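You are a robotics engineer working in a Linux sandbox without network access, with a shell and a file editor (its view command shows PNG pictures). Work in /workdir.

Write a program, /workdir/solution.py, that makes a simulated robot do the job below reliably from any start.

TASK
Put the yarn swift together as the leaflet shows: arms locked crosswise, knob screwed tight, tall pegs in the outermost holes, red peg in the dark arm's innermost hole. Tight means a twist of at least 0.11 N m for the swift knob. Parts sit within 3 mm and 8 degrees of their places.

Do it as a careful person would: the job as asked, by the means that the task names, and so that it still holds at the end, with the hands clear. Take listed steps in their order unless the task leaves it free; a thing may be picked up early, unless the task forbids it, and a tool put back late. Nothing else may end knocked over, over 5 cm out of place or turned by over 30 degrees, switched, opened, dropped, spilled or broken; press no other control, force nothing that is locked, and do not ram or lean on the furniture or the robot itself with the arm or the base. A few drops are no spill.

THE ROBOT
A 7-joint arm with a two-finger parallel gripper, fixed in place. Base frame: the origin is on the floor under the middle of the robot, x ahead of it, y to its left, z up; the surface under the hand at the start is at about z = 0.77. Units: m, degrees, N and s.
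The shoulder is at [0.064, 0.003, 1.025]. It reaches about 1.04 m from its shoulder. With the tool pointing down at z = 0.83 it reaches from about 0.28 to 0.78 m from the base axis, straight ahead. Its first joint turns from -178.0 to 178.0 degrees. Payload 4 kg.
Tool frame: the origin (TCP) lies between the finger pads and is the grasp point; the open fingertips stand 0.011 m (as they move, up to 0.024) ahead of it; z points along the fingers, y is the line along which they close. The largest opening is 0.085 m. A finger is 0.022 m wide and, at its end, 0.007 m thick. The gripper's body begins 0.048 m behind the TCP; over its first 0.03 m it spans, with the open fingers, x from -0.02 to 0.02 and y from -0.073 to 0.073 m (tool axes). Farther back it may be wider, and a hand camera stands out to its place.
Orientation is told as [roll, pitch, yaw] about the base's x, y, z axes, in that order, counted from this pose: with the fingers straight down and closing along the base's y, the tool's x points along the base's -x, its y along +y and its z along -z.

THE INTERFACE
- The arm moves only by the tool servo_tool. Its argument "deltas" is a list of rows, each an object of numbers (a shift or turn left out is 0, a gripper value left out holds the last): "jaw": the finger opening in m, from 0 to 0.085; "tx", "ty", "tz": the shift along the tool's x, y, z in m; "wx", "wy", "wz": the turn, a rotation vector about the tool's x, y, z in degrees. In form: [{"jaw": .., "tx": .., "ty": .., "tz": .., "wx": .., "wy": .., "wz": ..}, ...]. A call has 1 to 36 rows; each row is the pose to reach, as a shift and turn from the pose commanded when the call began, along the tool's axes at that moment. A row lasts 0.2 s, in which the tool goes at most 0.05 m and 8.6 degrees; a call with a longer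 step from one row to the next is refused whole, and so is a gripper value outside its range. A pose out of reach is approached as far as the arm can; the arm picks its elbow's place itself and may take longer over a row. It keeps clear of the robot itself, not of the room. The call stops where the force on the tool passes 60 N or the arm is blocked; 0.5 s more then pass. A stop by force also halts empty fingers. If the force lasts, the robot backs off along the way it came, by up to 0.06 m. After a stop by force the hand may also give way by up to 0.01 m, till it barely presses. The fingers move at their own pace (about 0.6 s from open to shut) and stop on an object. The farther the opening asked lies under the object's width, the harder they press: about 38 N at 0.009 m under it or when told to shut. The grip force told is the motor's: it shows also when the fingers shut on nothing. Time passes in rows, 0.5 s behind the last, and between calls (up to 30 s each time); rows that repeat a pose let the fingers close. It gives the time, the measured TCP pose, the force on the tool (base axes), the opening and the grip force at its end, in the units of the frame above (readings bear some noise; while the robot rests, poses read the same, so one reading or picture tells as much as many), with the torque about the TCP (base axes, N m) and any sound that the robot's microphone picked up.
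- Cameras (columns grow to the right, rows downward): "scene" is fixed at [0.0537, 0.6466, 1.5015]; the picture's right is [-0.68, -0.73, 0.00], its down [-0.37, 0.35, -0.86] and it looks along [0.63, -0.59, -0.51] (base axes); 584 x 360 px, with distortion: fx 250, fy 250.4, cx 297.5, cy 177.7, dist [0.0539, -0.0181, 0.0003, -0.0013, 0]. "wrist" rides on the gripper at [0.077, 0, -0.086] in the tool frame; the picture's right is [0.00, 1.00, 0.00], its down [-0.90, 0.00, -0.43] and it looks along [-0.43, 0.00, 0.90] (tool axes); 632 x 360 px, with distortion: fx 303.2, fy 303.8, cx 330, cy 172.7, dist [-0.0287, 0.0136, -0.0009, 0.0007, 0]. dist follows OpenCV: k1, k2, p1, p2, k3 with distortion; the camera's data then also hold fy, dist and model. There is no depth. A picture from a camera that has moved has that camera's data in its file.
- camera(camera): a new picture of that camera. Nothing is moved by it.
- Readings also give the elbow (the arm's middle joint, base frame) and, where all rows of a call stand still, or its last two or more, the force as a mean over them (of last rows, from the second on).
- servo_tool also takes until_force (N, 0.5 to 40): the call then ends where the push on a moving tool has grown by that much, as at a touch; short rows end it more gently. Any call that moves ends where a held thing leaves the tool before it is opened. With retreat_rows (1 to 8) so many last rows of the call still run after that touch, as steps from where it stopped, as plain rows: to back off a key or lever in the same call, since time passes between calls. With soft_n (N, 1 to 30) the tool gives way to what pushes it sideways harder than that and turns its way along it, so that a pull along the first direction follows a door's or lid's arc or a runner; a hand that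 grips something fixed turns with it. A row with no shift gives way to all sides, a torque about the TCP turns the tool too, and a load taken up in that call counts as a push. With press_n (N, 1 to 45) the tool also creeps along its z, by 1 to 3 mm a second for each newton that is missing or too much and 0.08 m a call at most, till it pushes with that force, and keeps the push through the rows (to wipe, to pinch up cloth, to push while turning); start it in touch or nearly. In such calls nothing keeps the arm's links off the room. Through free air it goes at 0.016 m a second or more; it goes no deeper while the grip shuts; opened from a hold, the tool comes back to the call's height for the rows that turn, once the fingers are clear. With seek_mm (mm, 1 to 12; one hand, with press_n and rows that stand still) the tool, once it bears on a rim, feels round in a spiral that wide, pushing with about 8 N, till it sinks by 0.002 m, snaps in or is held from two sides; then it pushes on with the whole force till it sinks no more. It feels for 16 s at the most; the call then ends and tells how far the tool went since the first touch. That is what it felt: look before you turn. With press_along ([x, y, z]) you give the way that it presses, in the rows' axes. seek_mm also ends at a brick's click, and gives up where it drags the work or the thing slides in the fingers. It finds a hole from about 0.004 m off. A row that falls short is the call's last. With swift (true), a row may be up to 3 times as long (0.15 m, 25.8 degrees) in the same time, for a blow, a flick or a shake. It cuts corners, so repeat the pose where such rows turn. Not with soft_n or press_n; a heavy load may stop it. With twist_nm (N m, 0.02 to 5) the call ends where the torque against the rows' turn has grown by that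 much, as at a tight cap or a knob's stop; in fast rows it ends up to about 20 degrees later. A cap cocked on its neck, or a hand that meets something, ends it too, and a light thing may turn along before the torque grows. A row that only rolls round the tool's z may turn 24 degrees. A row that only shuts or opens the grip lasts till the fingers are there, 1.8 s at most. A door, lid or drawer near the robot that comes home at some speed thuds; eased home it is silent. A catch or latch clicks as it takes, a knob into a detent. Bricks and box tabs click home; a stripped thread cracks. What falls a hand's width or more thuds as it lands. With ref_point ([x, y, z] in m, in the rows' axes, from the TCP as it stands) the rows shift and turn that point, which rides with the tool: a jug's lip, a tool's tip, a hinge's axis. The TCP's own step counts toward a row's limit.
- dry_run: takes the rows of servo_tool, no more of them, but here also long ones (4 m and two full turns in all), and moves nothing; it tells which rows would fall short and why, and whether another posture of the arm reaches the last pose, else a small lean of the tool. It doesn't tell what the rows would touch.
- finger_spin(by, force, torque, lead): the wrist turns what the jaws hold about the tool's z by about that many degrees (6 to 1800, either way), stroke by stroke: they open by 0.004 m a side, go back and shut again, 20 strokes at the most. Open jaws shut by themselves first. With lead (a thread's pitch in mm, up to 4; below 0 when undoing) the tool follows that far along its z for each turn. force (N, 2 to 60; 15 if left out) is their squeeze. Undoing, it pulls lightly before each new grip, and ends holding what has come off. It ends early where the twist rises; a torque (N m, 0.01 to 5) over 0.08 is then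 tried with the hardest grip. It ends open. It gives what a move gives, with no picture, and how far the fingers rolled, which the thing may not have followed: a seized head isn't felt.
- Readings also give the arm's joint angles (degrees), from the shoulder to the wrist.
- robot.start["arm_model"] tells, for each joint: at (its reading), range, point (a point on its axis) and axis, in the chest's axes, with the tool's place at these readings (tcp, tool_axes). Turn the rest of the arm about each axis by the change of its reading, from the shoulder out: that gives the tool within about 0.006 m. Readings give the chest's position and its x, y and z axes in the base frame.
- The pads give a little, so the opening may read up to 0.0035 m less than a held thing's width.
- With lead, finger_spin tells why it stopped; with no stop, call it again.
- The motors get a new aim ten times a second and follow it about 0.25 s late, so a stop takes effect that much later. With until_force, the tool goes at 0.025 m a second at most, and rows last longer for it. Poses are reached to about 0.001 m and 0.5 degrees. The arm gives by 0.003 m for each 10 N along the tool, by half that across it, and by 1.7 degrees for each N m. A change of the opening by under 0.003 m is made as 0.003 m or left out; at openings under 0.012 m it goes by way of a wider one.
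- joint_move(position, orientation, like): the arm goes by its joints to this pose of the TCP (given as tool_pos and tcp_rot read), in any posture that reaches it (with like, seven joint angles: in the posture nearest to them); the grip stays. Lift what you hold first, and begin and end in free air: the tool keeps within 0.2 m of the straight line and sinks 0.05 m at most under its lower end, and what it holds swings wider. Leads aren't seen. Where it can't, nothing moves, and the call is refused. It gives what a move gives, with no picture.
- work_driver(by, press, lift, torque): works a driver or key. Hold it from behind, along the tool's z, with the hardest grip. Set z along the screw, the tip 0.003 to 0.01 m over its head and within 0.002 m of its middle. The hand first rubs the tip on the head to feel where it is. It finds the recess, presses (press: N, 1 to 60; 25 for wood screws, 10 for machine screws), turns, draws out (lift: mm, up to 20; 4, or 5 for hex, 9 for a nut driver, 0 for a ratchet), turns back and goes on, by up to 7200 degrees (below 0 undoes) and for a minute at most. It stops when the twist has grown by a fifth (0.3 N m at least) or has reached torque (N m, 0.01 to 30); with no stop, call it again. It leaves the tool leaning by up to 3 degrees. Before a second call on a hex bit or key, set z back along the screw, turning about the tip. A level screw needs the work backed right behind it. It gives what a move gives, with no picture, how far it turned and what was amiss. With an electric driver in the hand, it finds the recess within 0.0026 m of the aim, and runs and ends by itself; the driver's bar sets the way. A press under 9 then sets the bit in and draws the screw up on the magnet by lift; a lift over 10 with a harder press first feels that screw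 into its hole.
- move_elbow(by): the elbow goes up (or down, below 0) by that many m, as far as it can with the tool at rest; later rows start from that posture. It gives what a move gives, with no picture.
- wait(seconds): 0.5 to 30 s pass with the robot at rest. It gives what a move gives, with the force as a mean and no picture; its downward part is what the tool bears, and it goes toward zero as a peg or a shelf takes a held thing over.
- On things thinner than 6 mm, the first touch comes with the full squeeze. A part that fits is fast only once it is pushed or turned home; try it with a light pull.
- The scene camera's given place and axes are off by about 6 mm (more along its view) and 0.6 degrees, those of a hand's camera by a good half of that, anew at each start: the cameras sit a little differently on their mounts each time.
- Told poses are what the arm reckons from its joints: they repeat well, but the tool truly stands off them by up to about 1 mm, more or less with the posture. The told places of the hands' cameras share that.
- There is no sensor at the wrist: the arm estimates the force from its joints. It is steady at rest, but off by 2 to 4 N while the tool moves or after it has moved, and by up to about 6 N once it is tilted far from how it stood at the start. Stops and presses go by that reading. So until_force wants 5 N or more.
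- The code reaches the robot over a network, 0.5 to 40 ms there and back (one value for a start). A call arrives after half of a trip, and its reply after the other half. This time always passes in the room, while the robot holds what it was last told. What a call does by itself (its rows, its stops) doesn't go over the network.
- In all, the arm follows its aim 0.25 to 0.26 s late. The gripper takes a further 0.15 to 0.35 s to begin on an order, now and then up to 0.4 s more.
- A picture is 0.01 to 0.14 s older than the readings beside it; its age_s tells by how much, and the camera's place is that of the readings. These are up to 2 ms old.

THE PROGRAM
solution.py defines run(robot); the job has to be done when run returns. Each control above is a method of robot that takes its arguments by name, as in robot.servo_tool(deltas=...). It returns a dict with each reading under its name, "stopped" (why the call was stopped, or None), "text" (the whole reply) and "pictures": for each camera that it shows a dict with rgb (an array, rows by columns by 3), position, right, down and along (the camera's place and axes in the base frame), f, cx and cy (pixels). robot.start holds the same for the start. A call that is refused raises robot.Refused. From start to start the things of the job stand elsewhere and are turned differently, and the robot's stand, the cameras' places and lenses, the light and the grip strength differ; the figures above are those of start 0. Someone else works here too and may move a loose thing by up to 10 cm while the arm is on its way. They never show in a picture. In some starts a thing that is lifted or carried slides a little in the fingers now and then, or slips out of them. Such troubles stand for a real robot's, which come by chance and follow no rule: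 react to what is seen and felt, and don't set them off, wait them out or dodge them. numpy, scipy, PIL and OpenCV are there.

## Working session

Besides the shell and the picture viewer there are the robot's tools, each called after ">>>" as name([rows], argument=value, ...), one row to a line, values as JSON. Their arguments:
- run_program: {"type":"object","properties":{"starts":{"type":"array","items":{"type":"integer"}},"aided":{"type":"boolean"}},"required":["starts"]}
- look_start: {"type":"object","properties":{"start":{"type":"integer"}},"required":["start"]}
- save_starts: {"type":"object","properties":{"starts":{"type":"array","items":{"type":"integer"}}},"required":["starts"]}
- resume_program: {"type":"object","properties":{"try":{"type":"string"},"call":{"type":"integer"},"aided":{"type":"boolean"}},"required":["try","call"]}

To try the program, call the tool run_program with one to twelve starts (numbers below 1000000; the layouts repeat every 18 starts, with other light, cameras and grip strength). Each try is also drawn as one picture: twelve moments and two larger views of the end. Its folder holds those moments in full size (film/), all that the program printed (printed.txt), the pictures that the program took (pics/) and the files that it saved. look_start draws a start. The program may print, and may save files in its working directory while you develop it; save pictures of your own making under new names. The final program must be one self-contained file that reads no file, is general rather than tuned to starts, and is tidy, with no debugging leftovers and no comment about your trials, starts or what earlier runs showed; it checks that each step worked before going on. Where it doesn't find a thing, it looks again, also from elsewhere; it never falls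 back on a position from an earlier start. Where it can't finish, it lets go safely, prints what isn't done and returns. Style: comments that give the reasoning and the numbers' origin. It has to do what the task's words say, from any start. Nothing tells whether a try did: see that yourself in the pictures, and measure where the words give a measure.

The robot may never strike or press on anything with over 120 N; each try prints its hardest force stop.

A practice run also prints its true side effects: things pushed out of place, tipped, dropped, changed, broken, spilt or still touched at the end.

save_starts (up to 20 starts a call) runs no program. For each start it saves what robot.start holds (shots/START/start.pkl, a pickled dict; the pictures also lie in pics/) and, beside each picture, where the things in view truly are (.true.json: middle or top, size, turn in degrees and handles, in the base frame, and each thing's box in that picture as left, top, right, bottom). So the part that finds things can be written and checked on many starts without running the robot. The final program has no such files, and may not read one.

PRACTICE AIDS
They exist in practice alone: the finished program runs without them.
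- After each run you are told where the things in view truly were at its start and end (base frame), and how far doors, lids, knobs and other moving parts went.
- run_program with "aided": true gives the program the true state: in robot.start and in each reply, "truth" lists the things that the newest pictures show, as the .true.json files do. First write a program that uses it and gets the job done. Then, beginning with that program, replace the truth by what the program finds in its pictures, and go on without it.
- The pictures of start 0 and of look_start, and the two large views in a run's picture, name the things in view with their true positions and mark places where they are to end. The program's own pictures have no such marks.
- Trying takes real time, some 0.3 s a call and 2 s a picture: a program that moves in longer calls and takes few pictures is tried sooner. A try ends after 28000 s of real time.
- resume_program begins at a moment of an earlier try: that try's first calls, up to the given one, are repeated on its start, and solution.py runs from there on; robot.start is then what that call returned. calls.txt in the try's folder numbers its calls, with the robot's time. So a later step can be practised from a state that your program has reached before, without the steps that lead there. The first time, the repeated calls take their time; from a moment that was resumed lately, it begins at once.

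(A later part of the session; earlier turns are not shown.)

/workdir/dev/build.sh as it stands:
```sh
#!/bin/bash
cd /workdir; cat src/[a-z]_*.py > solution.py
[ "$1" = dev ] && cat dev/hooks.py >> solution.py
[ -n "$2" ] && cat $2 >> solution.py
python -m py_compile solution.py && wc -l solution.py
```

```bash
cd /workdir; dev/build.sh dev; cat dev/hooks.py; cat dev/x_inj.py
```

```text
1427 solution.py


# ======== dev hooks ========
import pickle as _pk, time as _tm, traceback as _tb
np.set_printoptions(precision=2,suppress=True,linewidth=250)
_log=open('log.txt','w'); _S={'truth':[],'t':0,'n':0,'calls':0}
def _L(*a): print(f"[{_S['t']:6.1f} c{_S['calls']} p{_S['n']-1}]",*a,file=_log,flush=True)
_N={'foot':'swift foot','brass disc':'brass bearing disc','light arm':'light swift arm','dark arm':'dark swift arm','white collar':'white collar','knob':'swift knob','tall peg':'tall swift peg','red peg':'short red peg'}
def _err(part,pose):
    c=carry(pose,[0,0,(0.1055 if part.name=='foot' else part.shape.height)/2]); T=[t for t in _S['truth'] if t['name']==_N[part.name]]
    if not T: return 'no truth'
    t=min(T,key=lambda t:np.linalg.norm(c-t['centre'])); s=f"err {np.round((c-t['centre'])*1000,1)} tilt {tilt(pose):.1f}/{t['tilt']}"
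    if part.is_arm: s+=f" yaw {wrap(bearing(pose[:3,0])-t['yaw'],180):.1f}"
    return s
class _Proxy:
    def __init__(s,r): s._r=r; s.start=r.start; s.Refused=r.Refused; s.last=r.start; s.rec=[]
    def __getattr__(s,k):
        def f(**kw):
            r=getattr(s._r,k)(**kw); _S['calls']+=1; _S['t']=r.get('time',_S['t'])
            if k=='camera':
                tr=r.get('truth',[]); tr=tr['things'] if isinstance(tr,dict) else tr; _S['truth']=[t for t in tr if 'size' in t]
                _pk.dump({**{a:b for a,b in s.last.items() if a!='pictures'},**r},open(f"{_S['n']:03d}_p.pkl",'wb')); _S['n']+=1
            else:
                s.last=r
                if r.get('stopped') or 'heard' in r['text'] or 'out of reach' in r['text'] or k!='servo_tool':
                    std=('time','tool_pos','tcp_rot','force','moment','gripper_w','grip_force','joint','elbow','chest','truth','mean f','stopped:')
                    _L('CALL',k,r.get('stopped'),r.get('tool_pos'),r.get('force'),r.get('gripper_width'),[l[:150] for l in r['text'].split('\n') if not l.startswith(std)])
            return r
        return f
def _wrap(cls,name,after=None,before=None):
    g=getattr(cls,name)
    def f(self,*a,**k):
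        if before: before(self,*a,**k)
        r=g(self,*a,**k)
        if after: after(self,r,*a,**k)
        return r
    setattr(cls,name,f)
_sup=support; _last=[0,0]
def support(*a,**k):
    _last[0]=_sup(*a,**k); return _last[0]
_fit=fit
def fit(*a,**k):
    _last[1]=_fit(*a,**k); return _last[1]
def _mg(h,r,v):
    _L('  grip',h.held.name,f'{_sup([v],h.held.shape,h.grip):.2f}',_err(h.held,h.pose@h.grip),'w',h.jaw,'in tool',np.round(h.grip[:3,3]*1000,1))
_wrap(Hand,'measure_grip',_mg)
_fo=Bench.follow
def _follow(b,part,v,**k):
    old=part.pose
    try: _fo(b,part,v,**k)
    finally: _L('  follow',part.name,f'{_sup(v,part.shape,part.pose,b.bodies([part])):.2f}',_err(part,part.pose),'moved',f'{apart(old,part.pose)*1000:.1f} {wrap(bearing(part.pose[:3,0])-bearing(old[:3,0])):.1f}')
Bench.follow=_follow
_wrap(Bench,'candidates',lambda b,r,part,v,m,span:_L('  cand',part.name,len(v),span,' | '.join(f"{s:.2f} {np.round(p[:3,3],3).tolist()} t{tilt(p):.0f}" for s,p in r[:3]),_err(part,r[0][1]) if r else ''))
def _cal(b,r): _L('calibrated',_err(b.swift,b.swift.pose),np.round((b.hand.mount-inverse(tool_frame(b.hand.robot.start['tool_pos'],*b.hand.robot.start['tcp_rot'][::-1]))@told_eye(b.hand.robot.start['pictures']['wrist']))[:3,3]*1000,1)); np.save('mount.npy',np.array([inverse(tool_frame(b.hand.robot.start['tool_pos'],*b.hand.robot.start['tcp_rot'][::-1]))@told_eye(b.hand.robot.start['pictures']['wrist']),b.hand.mount]))
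_wrap(Bench,'calibrate',_cal)
_wrap(Bench,'travel',lambda b,r,goal,jaw=None:_L('  at',np.round(angles(goal),3).tolist(),np.round(b.hand.joints).astype(int).tolist()))
_wrap(Job,'pick',before=lambda j,p:_L('PICK',p.name,np.round(p.pose[:3,3],3).tolist(),f'tilt {tilt(p.pose):.0f} heading {bearing(p.pose[:3,2]):.0f}'))
_wrap(Job,'set_down',before=lambda j,p:_L('SET DOWN',np.round(p[:3,3],3).tolist(),f'tilt {tilt(p):.0f} heading {bearing(p[:3,2]):.0f}'))
_wrap(Job,'put',before=lambda j,p:_L('PUT',p.name))
_wrap(Job,'lay_out_cross',lambda j,r:_L('cross',bearing(j.swift.pose[:3,0])))
_wrap(Job,'sits',lambda j,r,part,seat,v:_L('  sits',part.name,r,f'{_last[0]:.2f}',_err(part,_last[1]),'off nominal',np.round((_last[1]-j.swift.pose@seat)[:3,3]*1000,1)))
def _rattle(j,r):
    a=j.hand.look(); j.robot.wait(seconds=0.7); b=j.hand.look(); d=np.abs(cv2.blur(grey(a.rgb)/a.bright-grey(b.rgb)/b.bright,(3,3)))*150; _L('RATTLE',(d>8).sum(),(d>15).sum(),f'{d.max():.0f}',[(t['name'][:9],t['tilt']) for t in _S['truth'] if t['tilt']>0 and 'leaf' not in t['name']])
_wrap(Job,'inspect',_rattle)
_si=Setback.__init__
def _sinit(s,*a): _L('SETBACK',*a); _si(s,*a)
Setback.__init__=_sinit
_run=run
def run(robot):
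    t=_tm.process_time(); p=_Proxy(robot)
    try: _run(p)
    except Exception: _L(_tb.format_exc()); raise
    finally: _L('END cpu',_tm.process_time()-t)

# practice only: lets parts fall on their way, to exercise the recovery
_put=Job.put; _done=set(); _rng=[]
_PLAN={'brass disc':.5,'white collar':.2,'knob':1,'tall peg':.3,'red peg':1}
def _put2(j,part):
    hand=j.hand
    if not _rng: _rng.append(np.random.default_rng(int(j.robot.start['pictures']['wrist']['rgb'].sum())%100000))
    rng=_rng[0]
    if part not in _done:
        _done.add(part)
        if rng.random()<_PLAN.get(part.name,0):
            target=j.bench.board[:2,3]+rng.uniform(-.03,.03,2)+(j.swift.pose[:2,3]-j.bench.board[:2,3])*rng.uniform(0,.25)
            way=(target-hand.aim[:2,3])*rng.uniform(.6,1)
            q=angles(hand.aim); tip=rng.choice([25,40]) if part.name in ('knob','red peg') else 0
            hand.go(raised(hand.aim,.05*part.is_peg*bool(tip)),within_reach(tool_frame(q[:3]+[*way,rng.uniform(0,.03)],q[3],q[4]+tip)),step=0.02,rest=0)
            part.pose=hand.aim@hand.grip; hand.held=None
            hand.go(jaw=part.width+0.008,rest=2)
            raise Setback(f'INJECTED drop of the {part.name}')
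    _put(j,part)
Job.put=_put2
```

>>> run_program(starts=[31,39,35,14], aided=true)

```text
start 31: the program ran to its end; ended at 589 s after 230 calls; force stops 0; side effects: none; picture: runs/028_start31/film.png
truly, at the start (base frame, m): swift foot middle [0.529, 0.188, 0.823], turned 96.0 degrees; brass bearing disc middle [0.574, 0.536, 0.802], turned -86.0 degrees; light swift arm middle [0.606, -0.223, 0.799], turned -17.0 degrees; dark swift arm middle [0.625, -0.16, 0.799], turned -17.0 degrees; white collar middle [0.581, 0.448, 0.801], turned -86.0 degrees; tall swift peg middle [0.43, 0.556, 0.842], turned -86.0 degrees; tall swift peg middle [0.433, 0.506, 0.842], turned -86.0 degrees; tall swift peg middle [0.437, 0.457, 0.842], turned -86.0 degrees; tall swift peg middle [0.441, 0.407, 0.842], turned -86.0 degrees; short red peg middle [0.498, 0.546, 0.812], turned -86.0 degrees; swift knob middle [0.504, 0.467, 0.811], turned -86.0 degrees; arm rest board middle [0.615, -0.191, 0.78], turned -107.0 degrees
truly, at the end (base frame, m): swift foot middle [0.529, 0.188, 0.823], turned 96.0 degrees; brass bearing disc middle [0.53, 0.187, 0.826], turned -105.0 degrees; light swift arm middle [0.53, 0.187, 0.841], turned 48.0 degrees; dark swift arm middle [0.529, 0.187, 0.841], turned -42.0 degrees; white collar middle [0.529, 0.188, 0.855], turned -79.0 degrees; tall swift peg middle [0.374, 0.328, 0.895], turned -13.0 degrees; tall swift peg middle [0.67, 0.344, 0.895], turned -101.0 degrees; tall swift peg middle [0.389, 0.031, 0.895], turned 1.0 degrees; tall swift peg middle [0.684, 0.046, 0.895], turned -71.0 degrees; short red peg middle [0.463, 0.248, 0.865], turned -167.0 degrees; swift knob middle [0.529, 0.188,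 0.877], turned -68.0 degrees; arm rest board middle [0.615, -0.191, 0.78], turned -107.0 degrees
The swift is put together.

start 39: the program ran to its end; ended at 956 s after 376 calls; force stops 0; side effects: none; picture: runs/028_start39/film.png
truly, at the start (base frame, m): swift foot middle [0.551, -0.002, 0.823], turned 28.0 degrees; brass bearing disc middle [0.579, 0.398, 0.802], turned -85.0 degrees; light swift arm middle [0.643, -0.349, 0.799], turned -9.0 degrees; dark swift arm middle [0.653, -0.284, 0.799], turned -9.0 degrees; white collar middle [0.586, 0.31, 0.801], turned -85.0 degrees; tall swift peg middle [0.434, 0.417, 0.842], turned -85.0 degrees; tall swift peg middle [0.438, 0.367, 0.842], turned -85.0 degrees; tall swift peg middle [0.442, 0.318, 0.842], turned -85.0 degrees; tall swift peg middle [0.446, 0.268, 0.842], turned -85.0 degrees; short red peg middle [0.503, 0.408, 0.812], turned -85.0 degrees; swift knob middle [0.509, 0.328, 0.811], turned -85.0 degrees; peg board middle [0.528, 0.35, 0.783], turned -85.0 degrees
truly, at the end (base frame, m): swift foot middle [0.551, -0.002, 0.823], turned 28.0 degrees; brass bearing disc middle [0.55, -0.002, 0.826], turned -116.0 degrees; light swift arm middle [0.551, -0.002, 0.841], turned 46.0 degrees; dark swift arm middle [0.551, -0.002, 0.841], turned -44.0 degrees; white collar middle [0.551, -0.002, 0.855], turned -79.0 degrees; tall swift peg middle [0.401, 0.144, 0.895], turned -112.0 degrees; tall swift peg middle [0.698, 0.148, 0.895], turned -82.0 degrees; tall swift peg middle [0.405, -0.153, 0.895], turned -31.0 degrees; tall swift peg middle [0.702, -0.148, 0.895], turned 59.0 degrees; short red peg middle [0.486, 0.061, 0.865], turned -180.0 degrees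; swift knob middle [0.551, -0.002, 0.877], turned -84.0 degrees
Setback: the light arm slipped out of the fingers.
Setback: the dark arm slipped out of the fingers.
Setback: the knob is no longer where it was.
Setback: the knob did not go down to its seat.
The swift is put together.

start 35: the program ran to its end; ended at 663 s after 252 calls; force stops 0; side effects: none; picture: runs/028_start35/film.png
truly, at the start (base frame, m): swift foot middle [0.584, 0.156, 0.823], turned 30.0 degrees; brass bearing disc middle [0.628, 0.504, 0.802], turned -86.0 degrees; light swift arm middle [0.648, -0.257, 0.799], turned 5.0 degrees; dark swift arm middle [0.643, -0.192, 0.799], turned 5.0 degrees; white collar middle [0.633, 0.416, 0.801], turned -86.0 degrees; tall swift peg middle [0.483, 0.526, 0.842], turned -86.0 degrees; tall swift peg middle [0.486, 0.476, 0.842], turned -86.0 degrees; tall swift peg middle [0.489, 0.427, 0.842], turned -86.0 degrees; tall swift peg middle [0.493, 0.377, 0.842], turned -86.0 degrees; short red peg middle [0.552, 0.516, 0.812], turned -86.0 degrees; swift knob middle [0.557, 0.436, 0.811], turned -86.0 degrees; arm rest board middle [0.645, -0.224, 0.78], turned -85.0 degrees
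truly, at the end (base frame, m): swift foot middle [0.584, 0.156, 0.823], turned 30.0 degrees; brass bearing disc middle [0.584, 0.155, 0.826], turned -66.0 degrees; light swift arm middle [0.584, 0.156, 0.841], turned 49.0 degrees; dark swift arm middle [0.584, 0.156, 0.841], turned -41.0 degrees; white collar middle [0.584, 0.156, 0.855], turned -85.0 degrees; tall swift peg middle [0.426, 0.295, 0.895], turned -7.0 degrees; tall swift peg middle [0.724, 0.313, 0.895], turned -127.0 degrees; tall swift peg middle [0.445, -0.001, 0.895], turned -14.0 degrees; tall swift peg middle [0.742, 0.017, 0.895], turned -108.0 degrees; short red peg middle [0.651, 0.097, 0.865], turned -157.0 degrees; swift knob middle [0.584, 0.156, 0.877], turned -67.0 degrees
Setback: the white collar is no longer where it was.
The swift is put together.

start 14: the program ran to its end; ended at 590 s after 228 calls; force stops 0; side effects: none; picture: runs/028_start14/film.png
truly, at the start (base frame, m): swift foot middle [0.513, 0.058, 0.823], turned 100.0 degrees; brass bearing disc middle [0.527, 0.398, 0.802], turned -86.0 degrees; light swift arm middle [0.511, -0.388, 0.799], turned -12.0 degrees; dark swift arm middle [0.525, -0.323, 0.799], turned -12.0 degrees; white collar middle [0.534, 0.31, 0.801], turned -86.0 degrees; tall swift peg middle [0.382, 0.418, 0.842], turned -86.0 degrees; tall swift peg middle [0.386, 0.368, 0.842], turned -86.0 degrees; tall swift peg middle [0.39, 0.318, 0.842], turned -86.0 degrees; tall swift peg middle [0.394, 0.268, 0.842], turned -86.0 degrees; short red peg middle [0.451, 0.408, 0.812], turned -86.0 degrees; swift knob middle [0.457, 0.328, 0.811], turned -86.0 degrees; peg board middle [0.476, 0.35, 0.783], turned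 -86.0 degrees; yarn swift leaflet middle [0.826, 0.003, 0.903], turned -83.0 degrees
truly, at the end (base frame, m): swift foot middle [0.513, 0.057, 0.823], turned 100.0 degrees; light swift arm middle [0.514, 0.057, 0.841], turned 52.0 degrees; dark swift arm middle [0.514, 0.057, 0.841], turned -38.0 degrees; white collar middle [0.513, 0.057, 0.855], turned -104.0 degrees; tall swift peg middle [0.348, 0.186, 0.895], turned -103.0 degrees; tall swift peg middle [0.643, 0.223, 0.895], turned -56.0 degrees; tall swift peg middle [0.385, -0.109, 0.895], turned -25.0 degrees; tall swift peg middle [0.68, -0.072, 0.895], turned 53.0 degrees; short red peg middle [0.443, 0.112, 0.865], turned -163.0 degrees; swift knob middle [0.513, 0.057, 0.877], turned -94.0 degrees; peg board middle [0.475, 0.35, 0.783], turned -86.0 degrees
The swift is put together.
```

```bash
cd /workdir; for s in 31 39 35 14; do echo == $s; grep -E "SETBACK|RATTLE|END|grip tall|sits tall|grip red|sits red" runs/028_start$s/log.txt | cut -c1-170; done
```

```text
== 31
[ 461.5 c149 p55]   grip tall peg 0.62 err [-0.1  0.6  0.6] tilt 0.5/1 w 0.0158 in tool [30.6  0.3 92.7]
[ 464.0 c151 p56]   grip tall peg 0.64 err [-0.  -0.1  0.2] tilt 0.1/0 w 0.0158 in tool [30.6  0.3 92.6]
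[ 466.9 c153 p57]   sits tall peg True 0.63 err [ 0.  -0.   0.8] tilt 0.2/0 off nominal [-0.   0.8  0. ]
[ 470.1 c156 p58]   sits tall peg True 0.74 err [-0.1 -0.3  0.5] tilt 0.3/0 off nominal [-0.3  0.4  0. ]
[ 488.8 c166 p61]   grip tall peg 0.58 err [0.7 0.  0.2] tilt 0.2/0 w 0.0158 in tool [30.3  0.2 92.5]
[ 490.6 c168 p62]   grip tall peg 0.50 err [1.8 0.5 0.4] tilt 0.6/0 w 0.0158 in tool [30.7  0.3 91.8]
[ 492.9 c170 p63]   sits tall peg True 0.59 err [2.3 0.4 0.5] tilt 0.3/1 off nominal [-0.5  0.1  0. ]
[ 496.1 c173 p64]   sits tall peg True 0.74 err [0.3 0.5 0.5] tilt 0.3/0 off nominal [-0.9 -0.1  0. ]
[ 513.4 c182 p67]   grip tall peg 0.60 err [-0.6 -0.5 -0.1] tilt 0.2/0 w 0.0158 in tool [29.   0.  92.8]
[ 515.2 c184 p68]   grip tall peg 0.55 err [ 0.  -0.1  0.7] tilt 0.3/0 w 0.0158 in tool [29.3  0.  92.6]
[ 516.7 c186 p69]   grip tall peg 0.54 err [-0.5 -0.4  0.5] tilt 0.3/0 w 0.0158 in tool [29.1  0.  92.6]
[ 519.1 c188 p70]   sits tall peg True 0.59 err [-0.1 -0.3  0.1] tilt 0.5/0 off nominal [0.1 0.2 0. ]
[ 522.2 c191 p71]   sits tall peg True 0.62 err [-0.2  0.3  0.5] tilt 0.3/0 off nominal [-0.5  0.3  0. ]
[ 537.3 c199 p74]   grip tall peg 0.59 err [-0.3 -1.  -1.8] tilt 0.7/0 w 0.0158 in tool [28.3  0.7 96.2]
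[ 539.5 c201 p75]   grip tall peg 0.58 err [ 0.2 -0.5 -1.5] tilt 0.2/0 w 0.0158 in tool [28.4  0.7 95.9]
[ 542.5 c203 p76]   sits tall peg True 0.55 err [-0.8 -0.3 -1.6] tilt 0.4/0 off nominal [-0.8 -0.1  0. ]
[ 545.6 c206 p77]   sits tall peg True 0.77 err [ 0.4 -0.3  0.5] tilt 0.1/0 off nominal [0.6 0.3 0. ]
[ 560.4 c214 p80]   grip red peg 0.52 err [ 0.1 -0.3  0.3] tilt 0.1/0 w 0.0155 in tool [-0.2  0.1 55.2]
[ 563.0 c216 p81]   grip red peg 0.64 err [ 0.1 -0.5  0.2] tilt 0.2/0 w 0.0155 in tool [-0.   0.2 55.1]
[ 566.2 c218 p82]   sits red peg True 0.62 err [-0.6  0.1 -0.2] tilt 0.4/0 off nominal [-0.7 -0.1  0. ]
[ 569.1 c221 p83]   sits red peg True 0.67 err [-0.8  0.4  0.5] tilt 0.1/0 off nominal [-0.7  0.2  0. ]
[ 575.9 c225 p85]   sits tall peg False 0.33 err [-1.6  1.4  0.5] tilt 0.2/0 off nominal [ 0.4 -1.   0. ]
[ 584.9 c227 p86]   sits tall peg True 0.74 err [-0.5  1.   0.5] tilt 0.1/0 off nominal [-0.3 -0.4  0. ]
[ 584.9 c227 p86]   sits tall peg True 0.65 err [ 0.2 -0.6  0.5] tilt 0.3/0 off nominal [-1.9  1.1  0. ]
[ 584.9 c227 p86]   sits tall peg True 0.67 err [-0.7 -0.5  0.5] tilt 0.2/0 off nominal [-1.7 -0.3  0. ]
[ 584.9 c227 p86]   sits tall peg True 0.81 err [0.9 1.4 0.5] tilt 0.2/0 off nominal [-0.5  0.5  0. ]
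[ 584.9 c227 p86]   sits red peg True 0.67 err [0.  0.9 0.5] tilt 0.3/0 off nominal [-0.6  0.8  0. ]
[ 589.4 c230 p88] RATTLE 0 0 4 []
[ 589.4 c230 p88] END cpu 79.073063046
== 39
[ 178.5 c85 p35] SETBACK the light arm slipped out of the fingers
[ 315.9 c149 p62] SETBACK the dark arm slipped out of the fingers
[ 472.0 c221 p92] SETBACK the knob is no longer where it was
[ 588.9 c259 p108] SETBACK the knob did not go down to its seat
[ 824.3 c290 p117]   grip tall peg 0.63 err [-0.6 -0.4  0.4] tilt 0.6/0 w 0.0156 in tool [28.6 -0.4 92.6]
[ 826.2 c292 p118]   grip tall peg 0.64 err [ 0.3 -0.3  0.5] tilt 0.4/0 w 0.0156 in tool [28.7 -0.3 92.6]
[ 827.6 c294 p119]   grip tall peg 0.65 err [-0.2 -0.3  0.4] tilt 0.2/0 w 0.0156 in tool [28.7 -0.3 92.6]
[ 830.1 c296 p120]   sits tall peg True 0.65 err [ 0.  -0.8  1. ] tilt 0.2/0 off nominal [-0.   0.3  0. ]
[ 833.2 c299 p121]   sits tall peg True 0.70 err [-0.7 -1.1  0.5] tilt 0.3/0 off nominal [-0.4  0.4  0. ]
[ 856.2 c311 p124]   grip tall peg 0.66 err [ 0.2 -0.2  0.5] tilt 0.6/0 w 0.016 in tool [28.3  0.2 92.2]
[ 858.4 c313 p125]   grip tall peg 0.61 err [ 0.6 -0.7  0.9] tilt 0.2/0 w 0.016 in tool [28.4  0.2 92. ]
[ 860.1 c315 p126]   grip tall peg 0.60 err [ 1.  -0.8  1.3] tilt 0.5/0 w 0.016 in tool [28.4  0.2 91.9]
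[ 862.8 c317 p127]   sits tall peg True 0.63 err [ 0.4 -0.4  1.6] tilt 0.4/0 off nominal [ 0.3 -0.2  0. ]
[ 865.9 c320 p128]   sits tall peg True 0.74 err [-0.4  0.1  0.5] tilt 0.1/0 off nominal [-0.  0.  0.]
[ 883.7 c329 p131]   grip tall peg 0.52 err [-0.  -0.6 -0.3] tilt 0.3/0 w 0.016 in tool [28.7  0.2 93.1]
[ 885.6 c331 p132]   grip tall peg 0.47 err [ 0.7 -0.9  0.5] tilt 0.3/0 w 0.016 in tool [29.   0.3 92.9]
[ 887.2 c333 p133]   grip tall peg 0.49 err [ 0.1 -1.   0.1] tilt 0.1/0 w 0.016 in tool [29.   0.3 92.9]
[ 889.7 c335 p134]   sits tall peg True 0.51 err [-0.1 -0.1 -0.2] tilt 0.6/0 off nominal [-0.8  0.2  0. ]
[ 892.8 c338 p135]   sits tall peg True 0.66 err [-0.3 -0.2  0.5] tilt 0.1/0 off nominal [-0.9  0.9  0. ]
[ 909.6 c347 p138]   grip tall peg 0.63 err [0.3 0.3 0.3] tilt 0.4/1 w 0.016 in tool [28.5  0.2 92.6]
[ 911.5 c349 p139]   grip tall peg 0.59 err [ 0.8 -0.6  0.2] tilt 0.2/1 w 0.016 in tool [28.5  0.2 92.5]
[ 914.1 c351 p140]   sits tall peg True 0.67 err [0.2 0.3 0.7] tilt 0.5/1 off nominal [-1.1 -0.6  0. ]
[ 917.2 c354 p141]   sits tall peg True 0.78 err [-0.  -0.7  0.5] tilt 0.2/0 off nominal [-0.6 -0.4  0. ]
[ 932.5 c362 p144]   grip red peg 0.59 err [-0.3 -1.1 -0.4] tilt 0.6/0 w 0.016 in tool [ 0.1  0.3 55.3]
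[ 935.0 c364 p145]   grip red peg 0.66 err [-0.4 -0.4 -0.4] tilt 0.2/0 w 0.016 in tool [ 0.2  0.3 55.2]
[ 937.9 c366 p146]   sits red peg True 0.65 err [ 0.3 -1.   0.5] tilt 0.3/1 off nominal [-0.5  0.1  0. ]
[ 941.0 c369 p147]   sits red peg True 0.63 err [ 0.5 -0.7  0.5] tilt 0.2/0 off nominal [-0.1  0.2  0. ]
[ 947.4 c373 p149]   sits tall peg True 0.75 err [-0.5  0.1  0.5] tilt 0.1/0 off nominal [0.2 0.5 0. ]
[ 947.4 c373 p149]   sits tall peg True 0.66 err [ 0.3 -0.3  0.5] tilt 0.3/0 off nominal [-0.6  0.3  0. ]
[ 947.4 c373 p149]   sits tall peg True 0.62 err [-1.  -0.   0.5] tilt 0.3/0 off nominal [-0.3 -0.5  0. ]
[ 947.4 c373 p149]   sits tall peg True 0.75 err [ 1.  -0.3  0.5] tilt 0.2/0 off nominal [ 0.6 -0.   0. ]
[ 947.4 c373 p149]   sits red peg True 0.59 err [ 0.2 -0.8  0.5] tilt 0.0/0 off nominal [-0.6 -0.1  0. ]
[ 955.6 c376 p151] RATTLE 0 0 4 []
[ 955.6 c376 p151] END cpu 248.679063104
== 35
[ 222.0 c109 p44] SETBACK the white collar is no longer where it was
[ 536.0 c174 p66]   grip tall peg 0.60 err [-0.5 -0.9  0.6] tilt 0.4/0 w 0.0159 in tool [29.1 -0.2 93. ]
[ 539.5 c176 p67]   grip tall peg 0.67 err [ 0.1 -0.1  0.1] tilt 0.2/0 w 0.0159 in tool [29.1 -0.1 93.1]
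[ 543.5 c178 p68]   sits tall peg True 0.67 err [ 0.  -0.3  0.6] tilt 0.2/0 off nominal [0.2 0.3 0. ]
[ 546.8 c181 p69]   sits tall peg True 0.71 err [ 0.4 -0.1  0.5] tilt 0.1/0 off nominal [0.7 0.3 0. ]
[ 565.9 c191 p72]   grip tall peg 0.60 err [ 0.7 -0.7  0.1] tilt 0.4/1 w 0.0157 in tool [30.2 -0.1 92.4]
[ 567.8 c193 p73]   grip tall peg 0.56 err [ 1.3 -0.7  0.3] tilt 0.1/1 w 0.0157 in tool [30.5 -0.  92. ]
[ 570.3 c195 p74]   sits tall peg True 0.62 err [ 1.3 -0.4  0.8] tilt 0.3/1 off nominal [ 0.4 -0.5  0. ]
[ 573.5 c198 p75]   sits tall peg True 0.74 err [ 0.6 -0.6  0.5] tilt 0.2/0 off nominal [ 0.1 -0.6  0. ]
[ 591.1 c207 p78]   grip tall peg 0.59 err [-0.3 -1.4  0.2] tilt 0.6/0 w 0.0157 in tool [29.2  0.1 93.9]
[ 593.0 c209 p79]   grip tall peg 0.53 err [-1.  -1.4  1.1] tilt 0.2/0 w 0.0157 in tool [29.3  0.1 93.7]
[ 595.5 c211 p80]   sits tall peg True 0.57 err [-0.  -1.3  0. ] tilt 0.1/0 off nominal [-0.1  0.2  0. ]
[ 598.7 c214 p81]   sits tall peg True 0.67 err [ 0.2 -0.6  0.5] tilt 0.2/0 off nominal [-0.   0.1  0. ]
[ 614.4 c222 p84]   grip tall peg 0.69 err [0.8 0.4 0.7] tilt 0.2/0 w 0.0157 in tool [28.6  0.2 93.6]
[ 617.1 c224 p85]   grip tall peg 0.67 err [1.4 1.2 0.9] tilt 0.7/0 w 0.0157 in tool [28.4  0.2 93.3]
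[ 620.3 c226 p86]   sits tall peg True 0.75 err [1.5 0.3 0.8] tilt 0.5/1 off nominal [-0.5 -0.   0. ]
[ 623.5 c229 p87]   sits tall peg True 0.77 err [-0.3 -0.3  0.5] tilt 0.2/0 off nominal [-0.6 -0.6  0. ]
[ 639.8 c238 p90]   grip red peg 0.62 err [ 0.3 -0.8  0.8] tilt 0.2/0 w 0.0157 in tool [-7.   0.6 57.4]
[ 642.4 c240 p91]   grip red peg 0.63 err [ 0.5 -0.6  1.3] tilt 0.3/0 w 0.0157 in tool [-6.5  0.3 57.4]
[ 645.5 c242 p92]   sits red peg True 0.64 err [ 0.6 -0.8  1.1] tilt 0.4/0 off nominal [-0.3  0.4  0. ]
[ 648.5 c245 p93]   sits red peg True 0.59 err [ 0.5 -0.6  0.5] tilt 0.1/0 off nominal [-0.3  0.4  0. ]
[ 654.8 c249 p95]   sits tall peg True 0.60 err [-0.8 -0.7  0.5] tilt 0.3/0 off nominal [-1.1  0.5  0. ]
[ 654.8 c249 p95]   sits tall peg True 0.67 err [-0.4  0.4  0.5] tilt 0.2/0 off nominal [0.1 0.4 0. ]
[ 654.8 c249 p95]   sits tall peg True 0.82 err [ 0.  -0.4  0.5] tilt 0.2/0 off nominal [-0.4  0.2  0. ]
[ 654.8 c249 p95]   sits tall peg True 0.67 err [-0.9 -0.   0.5] tilt 0.3/0 off nominal [ 0.2 -0.2  0. ]
[ 654.8 c249 p95]   sits red peg True 0.65 err [ 0.  -0.8  0.5] tilt 0.4/0 off nominal [-0.3 -0.1  0. ]
[ 662.7 c252 p97] RATTLE 0 0 7 []
[ 662.7 c252 p97] END cpu 110.811228927
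== 14
[ 464.4 c149 p55]   grip tall peg 0.64 err [-0.6 -0.5 -0.1] tilt 0.9/0 w 0.0159 in tool [29.5 -0.4 92.3]
[ 467.1 c151 p56]   grip tall peg 0.59 err [-0.3 -0.6  0.8] tilt 0.2/1 w 0.0159 in tool [29.6 -0.3 92.2]
[ 470.0 c153 p57]   sits tall peg True 0.61 err [-0.4 -0.  -0. ] tilt 0.1/1 off nominal [-0.1 -0.4  0. ]
[ 473.2 c156 p58]   sits tall peg True 0.76 err [-0.3  0.2  0.5] tilt 0.1/0 off nominal [ 0.  -0.4  0. ]
[ 493.2 c166 p61]   grip tall peg 0.65 err [0.1 0.  0.2] tilt 0.4/0 w 0.0159 in tool [29.3 -0.  92.5]
[ 495.4 c168 p62]   grip tall peg 0.55 err [ 1.  -0.8  0.9] tilt 0.1/0 w 0.0159 in tool [29.3 -0.  92.3]
[ 498.2 c170 p63]   sits tall peg True 0.59 err [ 0.7 -0.7  0.8] tilt 0.3/0 off nominal [-0.6 -0.2  0. ]
[ 501.4 c173 p64]   sits tall peg True 0.76 err [ 0.4 -0.6  0.5] tilt 0.1/0 off nominal [-0.4 -0.1  0. ]
[ 518.9 c182 p67]   grip tall peg 0.54 err [0.1 0.4 0.6] tilt 0.6/0 w 0.0159 in tool [28.8  0.4 93.3]
[ 521.3 c184 p68]   grip tall peg 0.53 err [-0.1 -0.1  0.1] tilt 0.3/0 w 0.0159 in tool [28.9  0.3 93.2]
[ 523.1 c186 p69]   grip tall peg 0.53 err [0.1 0.4 0.7] tilt 0.4/1 w 0.0159 in tool [28.9  0.3 93.2]
[ 526.0 c188 p70]   sits tall peg True 0.52 err [-0.2 -0.1  0.3] tilt 0.1/0 off nominal [-0.5  0.3  0. ]
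[ 529.1 c191 p71]   sits tall peg True 0.67 err [-0.5  0.   0.5] tilt 0.1/0 off nominal [-0.6  0.4  0. ]
[ 544.5 c199 p74]   grip tall peg 0.64 err [0.9 0.6 0.8] tilt 0.3/0 w 0.0157 in tool [27.2  0.1 93. ]
[ 546.7 c201 p75]   grip tall peg 0.59 err [0.6 0.6 1. ] tilt 0.2/0 w 0.0157 in tool [27.2  0.  92.9]
[ 549.5 c203 p76]   sits tall peg True 0.66 err [0.3 0.2 0.5] tilt 0.2/0 off nominal [-0.   0.3  0. ]
[ 552.7 c206 p77]   sits tall peg True 0.80 err [0.2 0.1 0.5] tilt 0.1/0 off nominal [0.  0.2 0. ]
[ 567.5 c214 p80]   grip red peg 0.55 err [-0.   0.2 -0.7] tilt 0.9/1 w 0.0157 in tool [ 0.5 -0.2 55. ]
[ 570.3 c216 p81]   grip red peg 0.65 err [-0.2 -0.4 -0.4] tilt 0.1/0 w 0.0157 in tool [ 0.6 -0.  55.1]
[ 573.3 c218 p82]   sits red peg True 0.61 err [-0.2  0.4 -0.3] tilt 0.5/0 off nominal [-0.1  0.3  0. ]
[ 576.3 c221 p83]   sits red peg True 0.72 err [-0.   0.6  0.5] tilt 0.2/0 off nominal [0.4 0.4 0. ]
[ 582.5 c225 p85]   sits tall peg True 0.56 err [-0.2 -0.2  0.5] tilt 0.5/0 off nominal [-0.8  0.2  0. ]
[ 582.5 c225 p85]   sits tall peg True 0.66 err [0.1 0.2 0.5] tilt 0.1/0 off nominal [ 0.2 -0.2  0. ]
[ 582.5 c225 p85]   sits tall peg True 0.70 err [-0.9 -0.   0.5] tilt 0.3/0 off nominal [-0.3  0.1  0. ]
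[ 582.5 c225 p85]   sits tall peg True 0.81 err [-0.3 -0.2  0.5] tilt 0.2/0 off nominal [-0.2 -0.   0. ]
[ 582.5 c225 p85]   sits red peg True 0.74 err [-0.2  0.1  0.5] tilt 0.4/0 off nominal [0.1 0.1 0. ]
[ 590.3 c228 p87] RATTLE 2 0 8 []
[ 590.3 c228 p87] END cpu 77.517170119
```

```bash
cd /workdir; grep -n -B22 -A32 "knob is no longer" runs/028_start39/log.txt | cut -c1-210
```

```text
155-[ 422.4 c193 p82]   follow dark arm 0.76 err [-1.  -0.4  0. ] tilt 0.0/0 yaw 0.5 moved 0.4 0.0
156-[ 425.9 c195 p82] PUT dark arm
157-[ 431.9 c197 p82]   at [0.526, 0.023, 0.935, 136.001, 0.1, -0.1] [9, 27, 10, 92, -5, 61, -42]
158-[ 431.9 c198 p83]   grip dark arm 0.79 err [-0.3 -0.1 -0.7] tilt 0.1/0 yaw -0.2 w 0.032 in tool [35.8  0.  25.1]
159-[ 431.9 c198 p83]   follow foot 0.77 err [ 0.2  0.  -0.2] tilt 0.0/0 moved 0.6 0.0
160-[ 434.6 c200 p84]   grip dark arm 0.71 err [-0.   0.4 -1.1] tilt 0.1/0 yaw -0.1 w 0.032 in tool [35.7  0.  25.1]
161-[ 434.6 c200 p84]   follow foot 0.75 err [ 0.3  0.1 -0.2] tilt 0.0/0 moved 0.1 -0.0
162-[ 439.2 c202 p85]   sits dark arm True 0.63 err [ 0.7 -0.3  2.4] tilt 0.1/1 yaw -0.3 off nominal [ 0.4 -0.5  0. ]
163-[ 442.5 c205 p86]   sits dark arm True 0.77 err [ 0.3  0.2 -0. ] tilt 0.1/0 yaw -0.2 off nominal [0. 0. 0.]
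164-[ 442.5 c205 p86] PICK white collar [0.587, 0.31, 0.796] tilt 0 heading 0
165-[ 446.9 c206 p86]   at [0.587, 0.31, 0.874, 189.999, 0.0, 0.0] [28, 50, -4, 62, 3, 68, -22]
166-[ 446.9 c207 p87]   follow white collar 0.87 err [ 0.1 -0.2  0. ] tilt 0.0/0 moved 0.6 -0.0
167-[ 450.0 c209 p88]   follow white collar 0.78 err [ 0.  -0.2  0. ] tilt 0.0/0 moved 0.1 -0.0
168-[ 453.1 c211 p88] PUT white collar
169-[ 457.4 c212 p88]   at [0.551, -0.002, 0.933, 196.177, -0.1, -0.2] [-4, 31, -5, 87, 3, 63, 14]
170-[ 457.4 c213 p89]   grip white collar 0.70 err [ 0.4 -0.4  1.4] tilt 0.1/0 w 0.0517 in tool [ 0.9  0.  21.5]
171-[ 457.4 c213 p89]   follow foot 0.75 err [ 0.1 -0.5 -0.2] tilt 0.0/0 moved 0.7 -0.2
172-[ 460.3 c215 p90]   grip white collar 0.72 err [ 0.7 -0.3  1.7] tilt 0.4/0 w 0.0517 in tool [ 1.1  0.  21.3]
173-[ 460.3 c215 p90]   follow foot 0.78 err [ 0.  -0.5 -0.2] tilt 0.0/0 moved 0.1 0.1
174-[ 467.5 c219 p91]   sits white collar True 0.86 err [-0.4 -0.3 -0. ] tilt 0.9/0 off nominal [-0.5  0.1  0. ]
175-[ 467.5 c219 p91] PICK knob [0.509, 0.328, 0.796] tilt 0 heading 0
176-[ 472.0 c220 p91]   at [0.509, 0.328, 0.881, 190.0, 0.0, 0.0] [34, 42, -4, 77, 3, 62, -28]
177:[ 472.0 c221 p92] SETBACK the knob is no longer where it was
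178-[ 472.0 c221 p92]   follow knob 0.01 err [-63.5 -23.3   0.5] tilt 0.0/0 moved 0.0 0.0
179-[ 483.2 c225 p92]   at [0.502, -0.29, 1.12, 150.0, 22.0, 0.0] [-24, 14, 14, 82, -7, 64, 9]
180-[ 486.7 c227 p93]   at [0.58, 0.0, 1.12, 180.0, 22.0, 0.0] [0, 13, 0, 83, 0, 63, 0]
181-[ 490.3 c229 p94]   at [0.492, 0.307, 1.12, 212.0, 22.0, 0.0] [26, 15, -14, 80, 7, 64, -9]
182-[ 490.3 c230 p95]   cand foot 3 0.6 0.76 [0.551, -0.003, 0.77] t0 err [ 0.4 -0.7 -0.2] tilt 0.0/0
183-[ 505.1 c231 p95]   at [0.511, -0.054, 1.0, 174.025, 22.0, 0.0] [-4, 9, 4, 111, -2, 38, 3]
184-[ 507.2 c233 p96]   at [0.559, 0.023, 1.0, 182.35, 22.0, 0.0] [3, 14, 0, 103, 0, 40, 0]
185-[ 509.4 c235 p97]   at [0.464, 0.023, 1.0, 182.846, 22.0, 0.0] [3, 2, 0, 118, 0, 38, -1]
186-[ 509.4 c236 p98]   cand foot 3 0.14 0.77 [0.551, -0.003, 0.77] t0 err [ 0.2 -0.6 -0.2] tilt 0.0/0
187-[ 509.4 c236 p98]   cand red peg 3 0.6 0.61 [0.502, 0.406, 0.779] t0 err [-1.1 -1.6 -0.5] tilt 0.0/0
188-[ 522.2 c237 p98]   at [0.497, 0.337, 1.0, 214.133, 23.379, 0.0] [29, 21, -13, 95, 10, 42, -12]
189-[ 524.1 c239 p99]   at [0.451, 0.396, 1.0, 221.271, 31.029, 0.0] [37, 18, -13, 103, 15, 29, -18]
190-[ 525.9 c241 p100]   at [0.418, 0.371, 1.0, 221.632, 22.0, 0.0] [35, 17, -15, 100, 11, 42, -14]
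191-[ 525.9 c242 p101]   cand red peg 3 0.14 0.78 [0.503, 0.408, 0.779] t0 err [ 0.4 -0.5 -0.5] tilt 0.2/0
192-[ 525.9 c242 p101]   cand tall peg 3 0.14 0.69 [0.434, 0.417, 0.779] t0 | 0.67 [0.443, 0.317, 0.779] t0 | 0.59 [0.439, 0.367, 0.779] t0 err [ 0.3 -0.1 -0.5] tilt 0.1/0
193-[ 525.9 c242 p101]   cand tall peg 3 0.14 0.67 [0.443, 0.317, 0.779] t0 | 0.59 [0.439, 0.367, 0.779] t0 err [ 0.5 -1.1 -0.5] tilt 0.2/0
194-[ 525.9 c242 p101]   cand tall peg 3 0.14 0.59 [0.439, 0.367, 0.779] t0 err [ 0.6 -0.2 -0.5] tilt 0.1/0
195-[ 525.9 c242 p101]   cand tall peg 3 0.14  
196-[ 533.6 c243 p101]   at [0.44, 0.252, 1.0, 209.839, 22.0, 0.0] [24, 9, -12, 110, 6, 39, -10]
197-[ 535.8 c245 p102]   at [0.434, 0.342, 1.0, 218.269, 22.0, 0.0] [32, 16, -14, 101, 10, 42, -13]
198-[ 537.9 c247 p103]   at [0.357, 0.286, 1.0, 218.778, 22.0, 0.0] [31, 4, -16, 116, 6, 38, -12]
199-[ 537.9 c248 p104]   cand tall peg 3 0.14 0.62 [0.447, 0.267, 0.779] t0 err [ 0.9 -0.6 -0.5] tilt 0.2/0
200-[ 537.9 c248 p104]   cand knob 3 0.14 0.81 [0.574, 0.351, 0.796] t0 | 0.78 [0.575, 0.351, 0.795] t2 | 0.78 [0.574, 0.351, 0.796] t2 err [0.7 0.3 0.5] tilt 0.0/0
201-[ 537.9 c248 p104] PICK knob [0.574, 0.351, 0.796] tilt 0 heading 0
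202-[ 572.1 c249 p104]   at [0.574, 0.351, 0.881, 210.0, 0.0, 0.0] [30, 51, -10, 58, 8, 71, -9]
203-[ 572.1 c250 p105]   follow knob 0.72 err [0.2 0.  0.5] tilt 0.0/0 moved 0.5 -0.0
204-[ 575.3 c252 p106]   follow knob 0.71 err [ 0.2 -0.2  0.5] tilt 0.0/0 moved 0.2 -0.0
205-[ 578.1 c254 p106] PUT knob
206-[ 582.8 c255 p106]   at [0.551, -0.002, 0.94, 165.657, -0.1, 0.1] [0, 30, 1, 86, -1, 64, -13]
207-[ 582.8 c256 p107]   grip knob 0.63 err [-0.2 -0.2 -0.1] tilt 0.3/0 w 0.0357 in tool [-0.4  0.  29.8]
208-[ 582.8 c256 p107]   follow foot 0.80 err [ 0.1 -0.3 -0.2] tilt 0.0/0 moved 0.3 0.1
209-[ 585.8 c258 p108]   grip knob 0.59 err [-0.1 -0.3 -0.4] tilt 0.4/0 w 0.0357 in tool [-0.8 -0.1 30. ]
```

```bash
cd /workdir; sed -n 209,262p runs/028_start39/log.txt | cut -c1-260; grep -n -B6 -A4 "slipped" runs/028_start39/log.txt | cut -c1-220
```

```text
[ 585.8 c258 p108]   grip knob 0.59 err [-0.1 -0.3 -0.4] tilt 0.4/0 w 0.0357 in tool [-0.8 -0.1 30. ]
[ 585.8 c258 p108]   follow foot 0.81 err [-0.1 -0.3 -0.2] tilt 0.0/0 moved 0.1 -0.0
[ 588.9 c259 p108] SETBACK the knob did not go down to its seat
[ 593.4 c261 p108]   at [0.6, 0.033, 1.09, 165.604, 0.0, 0.0] [4, 33, 2, 54, -1, 93, -17]
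[ 593.4 c262 p109]   grip knob 0.56 err [-0.2  0.2  0. ] tilt 1.1/3 w 0.0357 in tool [-0.8 -0.2 29.4]
[ 595.9 c263 p109]   at [0.577, -0.056, 1.09, 165.604, 0.0, 0.0] [-5, 29, 2, 60, -1, 91, -7]
[ 595.9 c264 p110]   grip knob 0.58 err [-0.1  0.3  0.2] tilt 2.1/3 w 0.0357 in tool [-0.9 -0.3 29.1]
[ 595.9 c264 p110]   cand foot 2 0.14 0.77 [0.551, -0.002, 0.77] t0 err [ 0.4 -0.4 -0.2] tilt 0.0/0
[ 595.9 c264 p110] PUT knob
[ 608.4 c265 p110]   at [0.551, -0.003, 0.94, 205.69, 1.946, 0.152] [-5, 29, -7, 88, 3, 61, 24]
[ 608.4 c266 p111]   grip knob 0.56 err [ 0.2 -0.1  0.4] tilt 0.2/1 w 0.0357 in tool [-0.4 -0.2 28.7]
[ 608.4 c266 p111]   follow foot 0.79 err [ 0.  -0.1 -0.2] tilt 0.0/0 moved 0.5 -0.1
[ 611.8 c268 p112]   grip knob 0.61 err [-0.3 -0.4 -0.1] tilt 0.4/1 w 0.0357 in tool [-0.9  0.  29.3]
[ 611.8 c268 p112]   follow foot 0.76 err [ 0.1 -0.1 -0.2] tilt 0.0/0 moved 0.1 -0.0
[ 614.7 c270 p113]   grip knob 0.63 err [-0.4 -0.7 -0.3] tilt 0.1/1 w 0.0357 in tool [-1.3 -0.  29.7]
[ 614.7 c270 p113]   follow foot 0.76 err [ 0.2 -0.3 -0.2] tilt 0.0/0 moved 0.2 -0.0
[ 686.1 c274 p113] CALL finger_spin None [0.551, -0.0022, 0.8946] [1.8, -1.2, 1.1] 0.0537 ['fingers rolled: 930.0', 'strokes: 6']
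[ 747.1 c276 p113] CALL finger_spin None [0.5508, -0.0021, 0.8945] [1.3, -0.6, 0.0] 0.0537 ['fingers rolled: 720.0', 'strokes: 5']
[ 801.9 c278 p113] CALL finger_spin the twist at the wrist rose to the torque asked for [0.5511, -0.0019, 0.8906] [0.7, -1.4, 0.5] 0.0527 ['fingers rolled: 502.0', 'strokes: 5']
[ 805.2 c280 p113] CALL move_elbow None [0.5512, -0.0022, 0.9461] [-0.9, -0.9, 0.6] 0.0527 ['out of reach, approached as far as the arm can: row 1']
[ 805.2 c281 p114]   follow foot 0.77 err [ 0.3 -0.6 -0.2] tilt 0.0/0 moved 0.3 0.0
[ 805.2 c281 p114]   sits knob True 0.78 err [ 0.  -0.3 -0. ] tilt 0.4/0 off nominal [-0.2  0.2  0. ]
[ 805.2 c281 p114] PICK tall peg [0.447, 0.267, 0.779] tilt 0 heading -145
[ 810.7 c282 p114]   at [0.447, 0.265, 0.951, 100.068, -18.096, -0.22] [9, 25, -20, 97, -11, 54, -100]
[ 810.7 c283 p115]   follow tall peg 0.51 err [ 0.5 -0.  -0.5] tilt 0.1/0 moved 0.9 0.0
[ 814.7 c285 p116]   follow tall peg 0.52 err [ 0.2 -0.3 -0.5] tilt 0.2/0 moved 0.3 0.0
[ 817.8 c287 p116] PUT tall peg
[ 824.3 c289 p116]   at [0.703, -0.147, 0.982, 255.838, -17.875, 0.002] [-11, 58, -29, 30, 42, 99, 75]
[ 824.3 c290 p117]   grip tall peg 0.63 err [-0.6 -0.4  0.4] tilt 0.6/0 w 0.0156 in tool [28.6 -0.4 92.6]
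[ 824.3 c290 p117]   follow foot 0.76 err [ 0.3 -0.6 -0.2] tilt 0.0/0 moved 0.0 -0.2
[ 826.2 c292 p118]   grip tall peg 0.64 err [ 0.3 -0.3  0.5] tilt 0.4/0 w 0.0156 in tool [28.7 -0.3 92.6]
[ 826.2 c292 p118]   follow foot 0.73 err [ 0.3 -0.6 -0.2] tilt 0.0/0 moved 0.0 -0.2
[ 827.6 c294 p119]   grip tall peg 0.65 err [-0.2 -0.3  0.4] tilt 0.2/0 w 0.0156 in tool [28.7 -0.3 92.6]
[ 827.6 c294 p119]   follow foot 0.74 err [ 0.3 -0.6 -0.2] tilt 0.0/0 moved 0.0 0.0
[ 830.1 c296 p120]   sits tall peg True 0.65 err [ 0.  -0.8  1. ] tilt 0.2/0 off nominal [-0.   0.3  0. ]
[ 833.2 c299 p121]   sits tall peg True 0.70 err [-0.7 -1.1  0.5] tilt 0.3/0 off nominal [-0.4  0.4  0. ]
[ 833.2 c299 p121] PICK tall peg [0.443, 0.317, 0.779] tilt 0 heading -118
[ 834.8 c300 p121] CALL move_elbow None [0.7009, -0.1475, 1.007] [-0.4, -0.2, 0.7] 0.0343 ['out of reach, approached as far as the arm can: row 1']
[ 842.1 c302 p121]   at [0.443, 0.314, 0.951, 100.041, -18.163, -0.135] [19, 27, -14, 94, -13, 53, -104]
[ 842.1 c303 p122]   follow tall peg 0.49 err [ 0.3  0.4 -0.5] tilt 0.3/0 moved 1.6 0.0
[ 846.1 c305 p123]   follow tall peg 0.51 err [ 0.1 -0.4 -0.5] tilt 0.4/0 moved 0.7 -0.0
[ 850.1 c308 p123] PUT tall peg
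[ 856.2 c310 p123]   at [0.406, -0.153, 0.982, 155.313, -17.793, -0.07] [-34, 27, -15, 87, 5, 84, -6]
[ 856.2 c311 p124]   grip tall peg 0.66 err [ 0.2 -0.2  0.5] tilt 0.6/0 w 0.016 in tool [28.3  0.2 92.2]
[ 856.2 c311 p124]   follow foot 0.75 err [ 0.3 -0.6 -0.2] tilt 0.0/0 moved 0.0 -0.0
[ 858.4 c313 p125]   grip tall peg 0.61 err [ 0.6 -0.7  0.9] tilt 0.2/0 w 0.016 in tool [28.4  0.2 92. ]
[ 858.4 c313 p125]   follow foot 0.80 err [ 0.3 -0.6 -0.2] tilt 0.0/0 moved 0.0 0.0
[ 860.1 c315 p126]   grip tall peg 0.60 err [ 1.  -0.8  1.3] tilt 0.5/0 w 0.016 in tool [28.4  0.2 91.9]
[ 860.1 c315 p126]   follow foot 0.79 err [ 0.3 -0.6 -0.2] tilt 0.0/0 moved 0.0 -0.0
[ 862.8 c317 p127]   sits tall peg True 0.63 err [ 0.4 -0.4  1.6] tilt 0.4/0 off nominal [ 0.3 -0.2  0. ]
[ 865.9 c320 p128]   sits tall peg True 0.74 err [-0.4  0.1  0.5] tilt 0.1/0 off nominal [-0.  0.  0.]
[ 865.9 c320 p128] PICK tall peg [0.439, 0.367, 0.779] tilt 0 heading 175
[ 872.5 c322 p128]   at [0.439, 0.364, 0.951, 100.046, -17.962, -0.15] [26, 30, -14, 89, -11, 54, -111]
[ 872.5 c323 p129]   follow tall peg 0.57 err [ 0.5  1.  -0.5] tilt 0.2/0 moved 1.2 0.0
59-[ 170.7 c79 p33]   at [0.608, -0.344, 0.87, 171.42, 0.0, 0.0] [-33, 55, -1, 51, 1, 74, 23]
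60-[ 170.7 c80 p34]   follow light arm 0.85 err [-0.2 -0.2  0. ] tilt 0.0/0 yaw 0.4 moved 0.5 0.0
61-[ 174.2 c82 p35]   follow light arm 0.80 err [-0.5 -0.1  0. ] tilt 0.0/0 yaw 0.4 moved 0.3 -0.0
62-[ 177.2 c84 p35] PUT light arm
63-[ 177.2 c84 p35] cross 46.0
64-[ 178.5 c85 p35] CALL servo_tool stopped in row 4: the held thing left the tool; the commanded pose is now the measured one [0.6057, -0.3438, 0.9318] [-0.6, -1.5, 1.0] 0.0 ['stopped in row 4: the held thing left the t
65:[ 178.5 c85 p35] SETBACK the light arm slipped out of the fingers
66-[ 184.7 c88 p35]   at [0.502, -0.29, 1.12, 150.0, 22.0, 0.0] [-33, 14, 1, 81, -2, 63, 5]
67-[ 188.2 c90 p36]   at [0.58, 0.0, 1.12, 180.0, 22.0, 0.0] [-9, 13, -12, 82, 4, 63, -3]
68-[ 191.8 c92 p37]   at [0.492, 0.307, 1.12, 212.0, 22.0, 0.0] [18, 16, -25, 80, 11, 64, -12]
69-[ 191.8 c93 p38]   cand foot 3 0.6 0.68 [0.55, -0.003, 0.77] t0 | 0.39 [0.798, 0.311, 0.77] t0 err [-1.  -0.7 -0.2] tilt 0.0/0
--
113-[ 305.6 c143 p60]   sits light arm True 0.78 err [ 0.2 -0.5 -0. ] tilt 0.3/0 yaw -0.0 off nominal [0.8 0.2 0. ]
114-[ 305.6 c143 p60] PICK dark arm [0.654, -0.284, 0.79] tilt 0 heading 0
115-[ 309.2 c144 p60]   at [0.618, -0.279, 0.87, 171.3, 0.0, 0.0] [-26, 52, 2, 58, -2, 70, 19]
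116-[ 309.2 c145 p61]   follow dark arm 0.77 err [-0.3  0.   0. ] tilt 0.0/0 yaw 0.5 moved 1.0 0.2
117-[ 312.6 c147 p62]   follow dark arm 0.75 err [0.  0.3 0. ] tilt 0.0/0 yaw 0.5 moved 0.4 0.0
118-[ 315.9 c149 p62] CALL servo_tool stopped in row 4: the held thing left the tool; the commanded pose is now the measured one [0.6176, -0.2787, 0.8551] [0.4, -2.6, 2.3] 0.0 ['stopped in row 4: the held thing left the 
119:[ 315.9 c149 p62] SETBACK the dark arm slipped out of the fingers
120-[ 323.1 c152 p62]   at [0.502, -0.29, 1.12, 150.0, 22.0, 0.0] [-30, 14, 5, 81, -4, 63, 7]
121-[ 326.6 c154 p63]   at [0.58, 0.0, 1.12, 180.0, 22.0, 0.0] [-6, 13, -8, 82, 2, 63, -2]
122-[ 330.2 c156 p64]   at [0.492, 0.307, 1.12, 212.0, 22.0, 0.0] [21, 16, -21, 80, 10, 64, -11]
123-[ 330.2 c157 p65]   cand foot 3 0.6 0.64 [0.552, -0.003, 0.77] t0 err [ 1.  -0.8 -0.2] tilt 0.0/0
```

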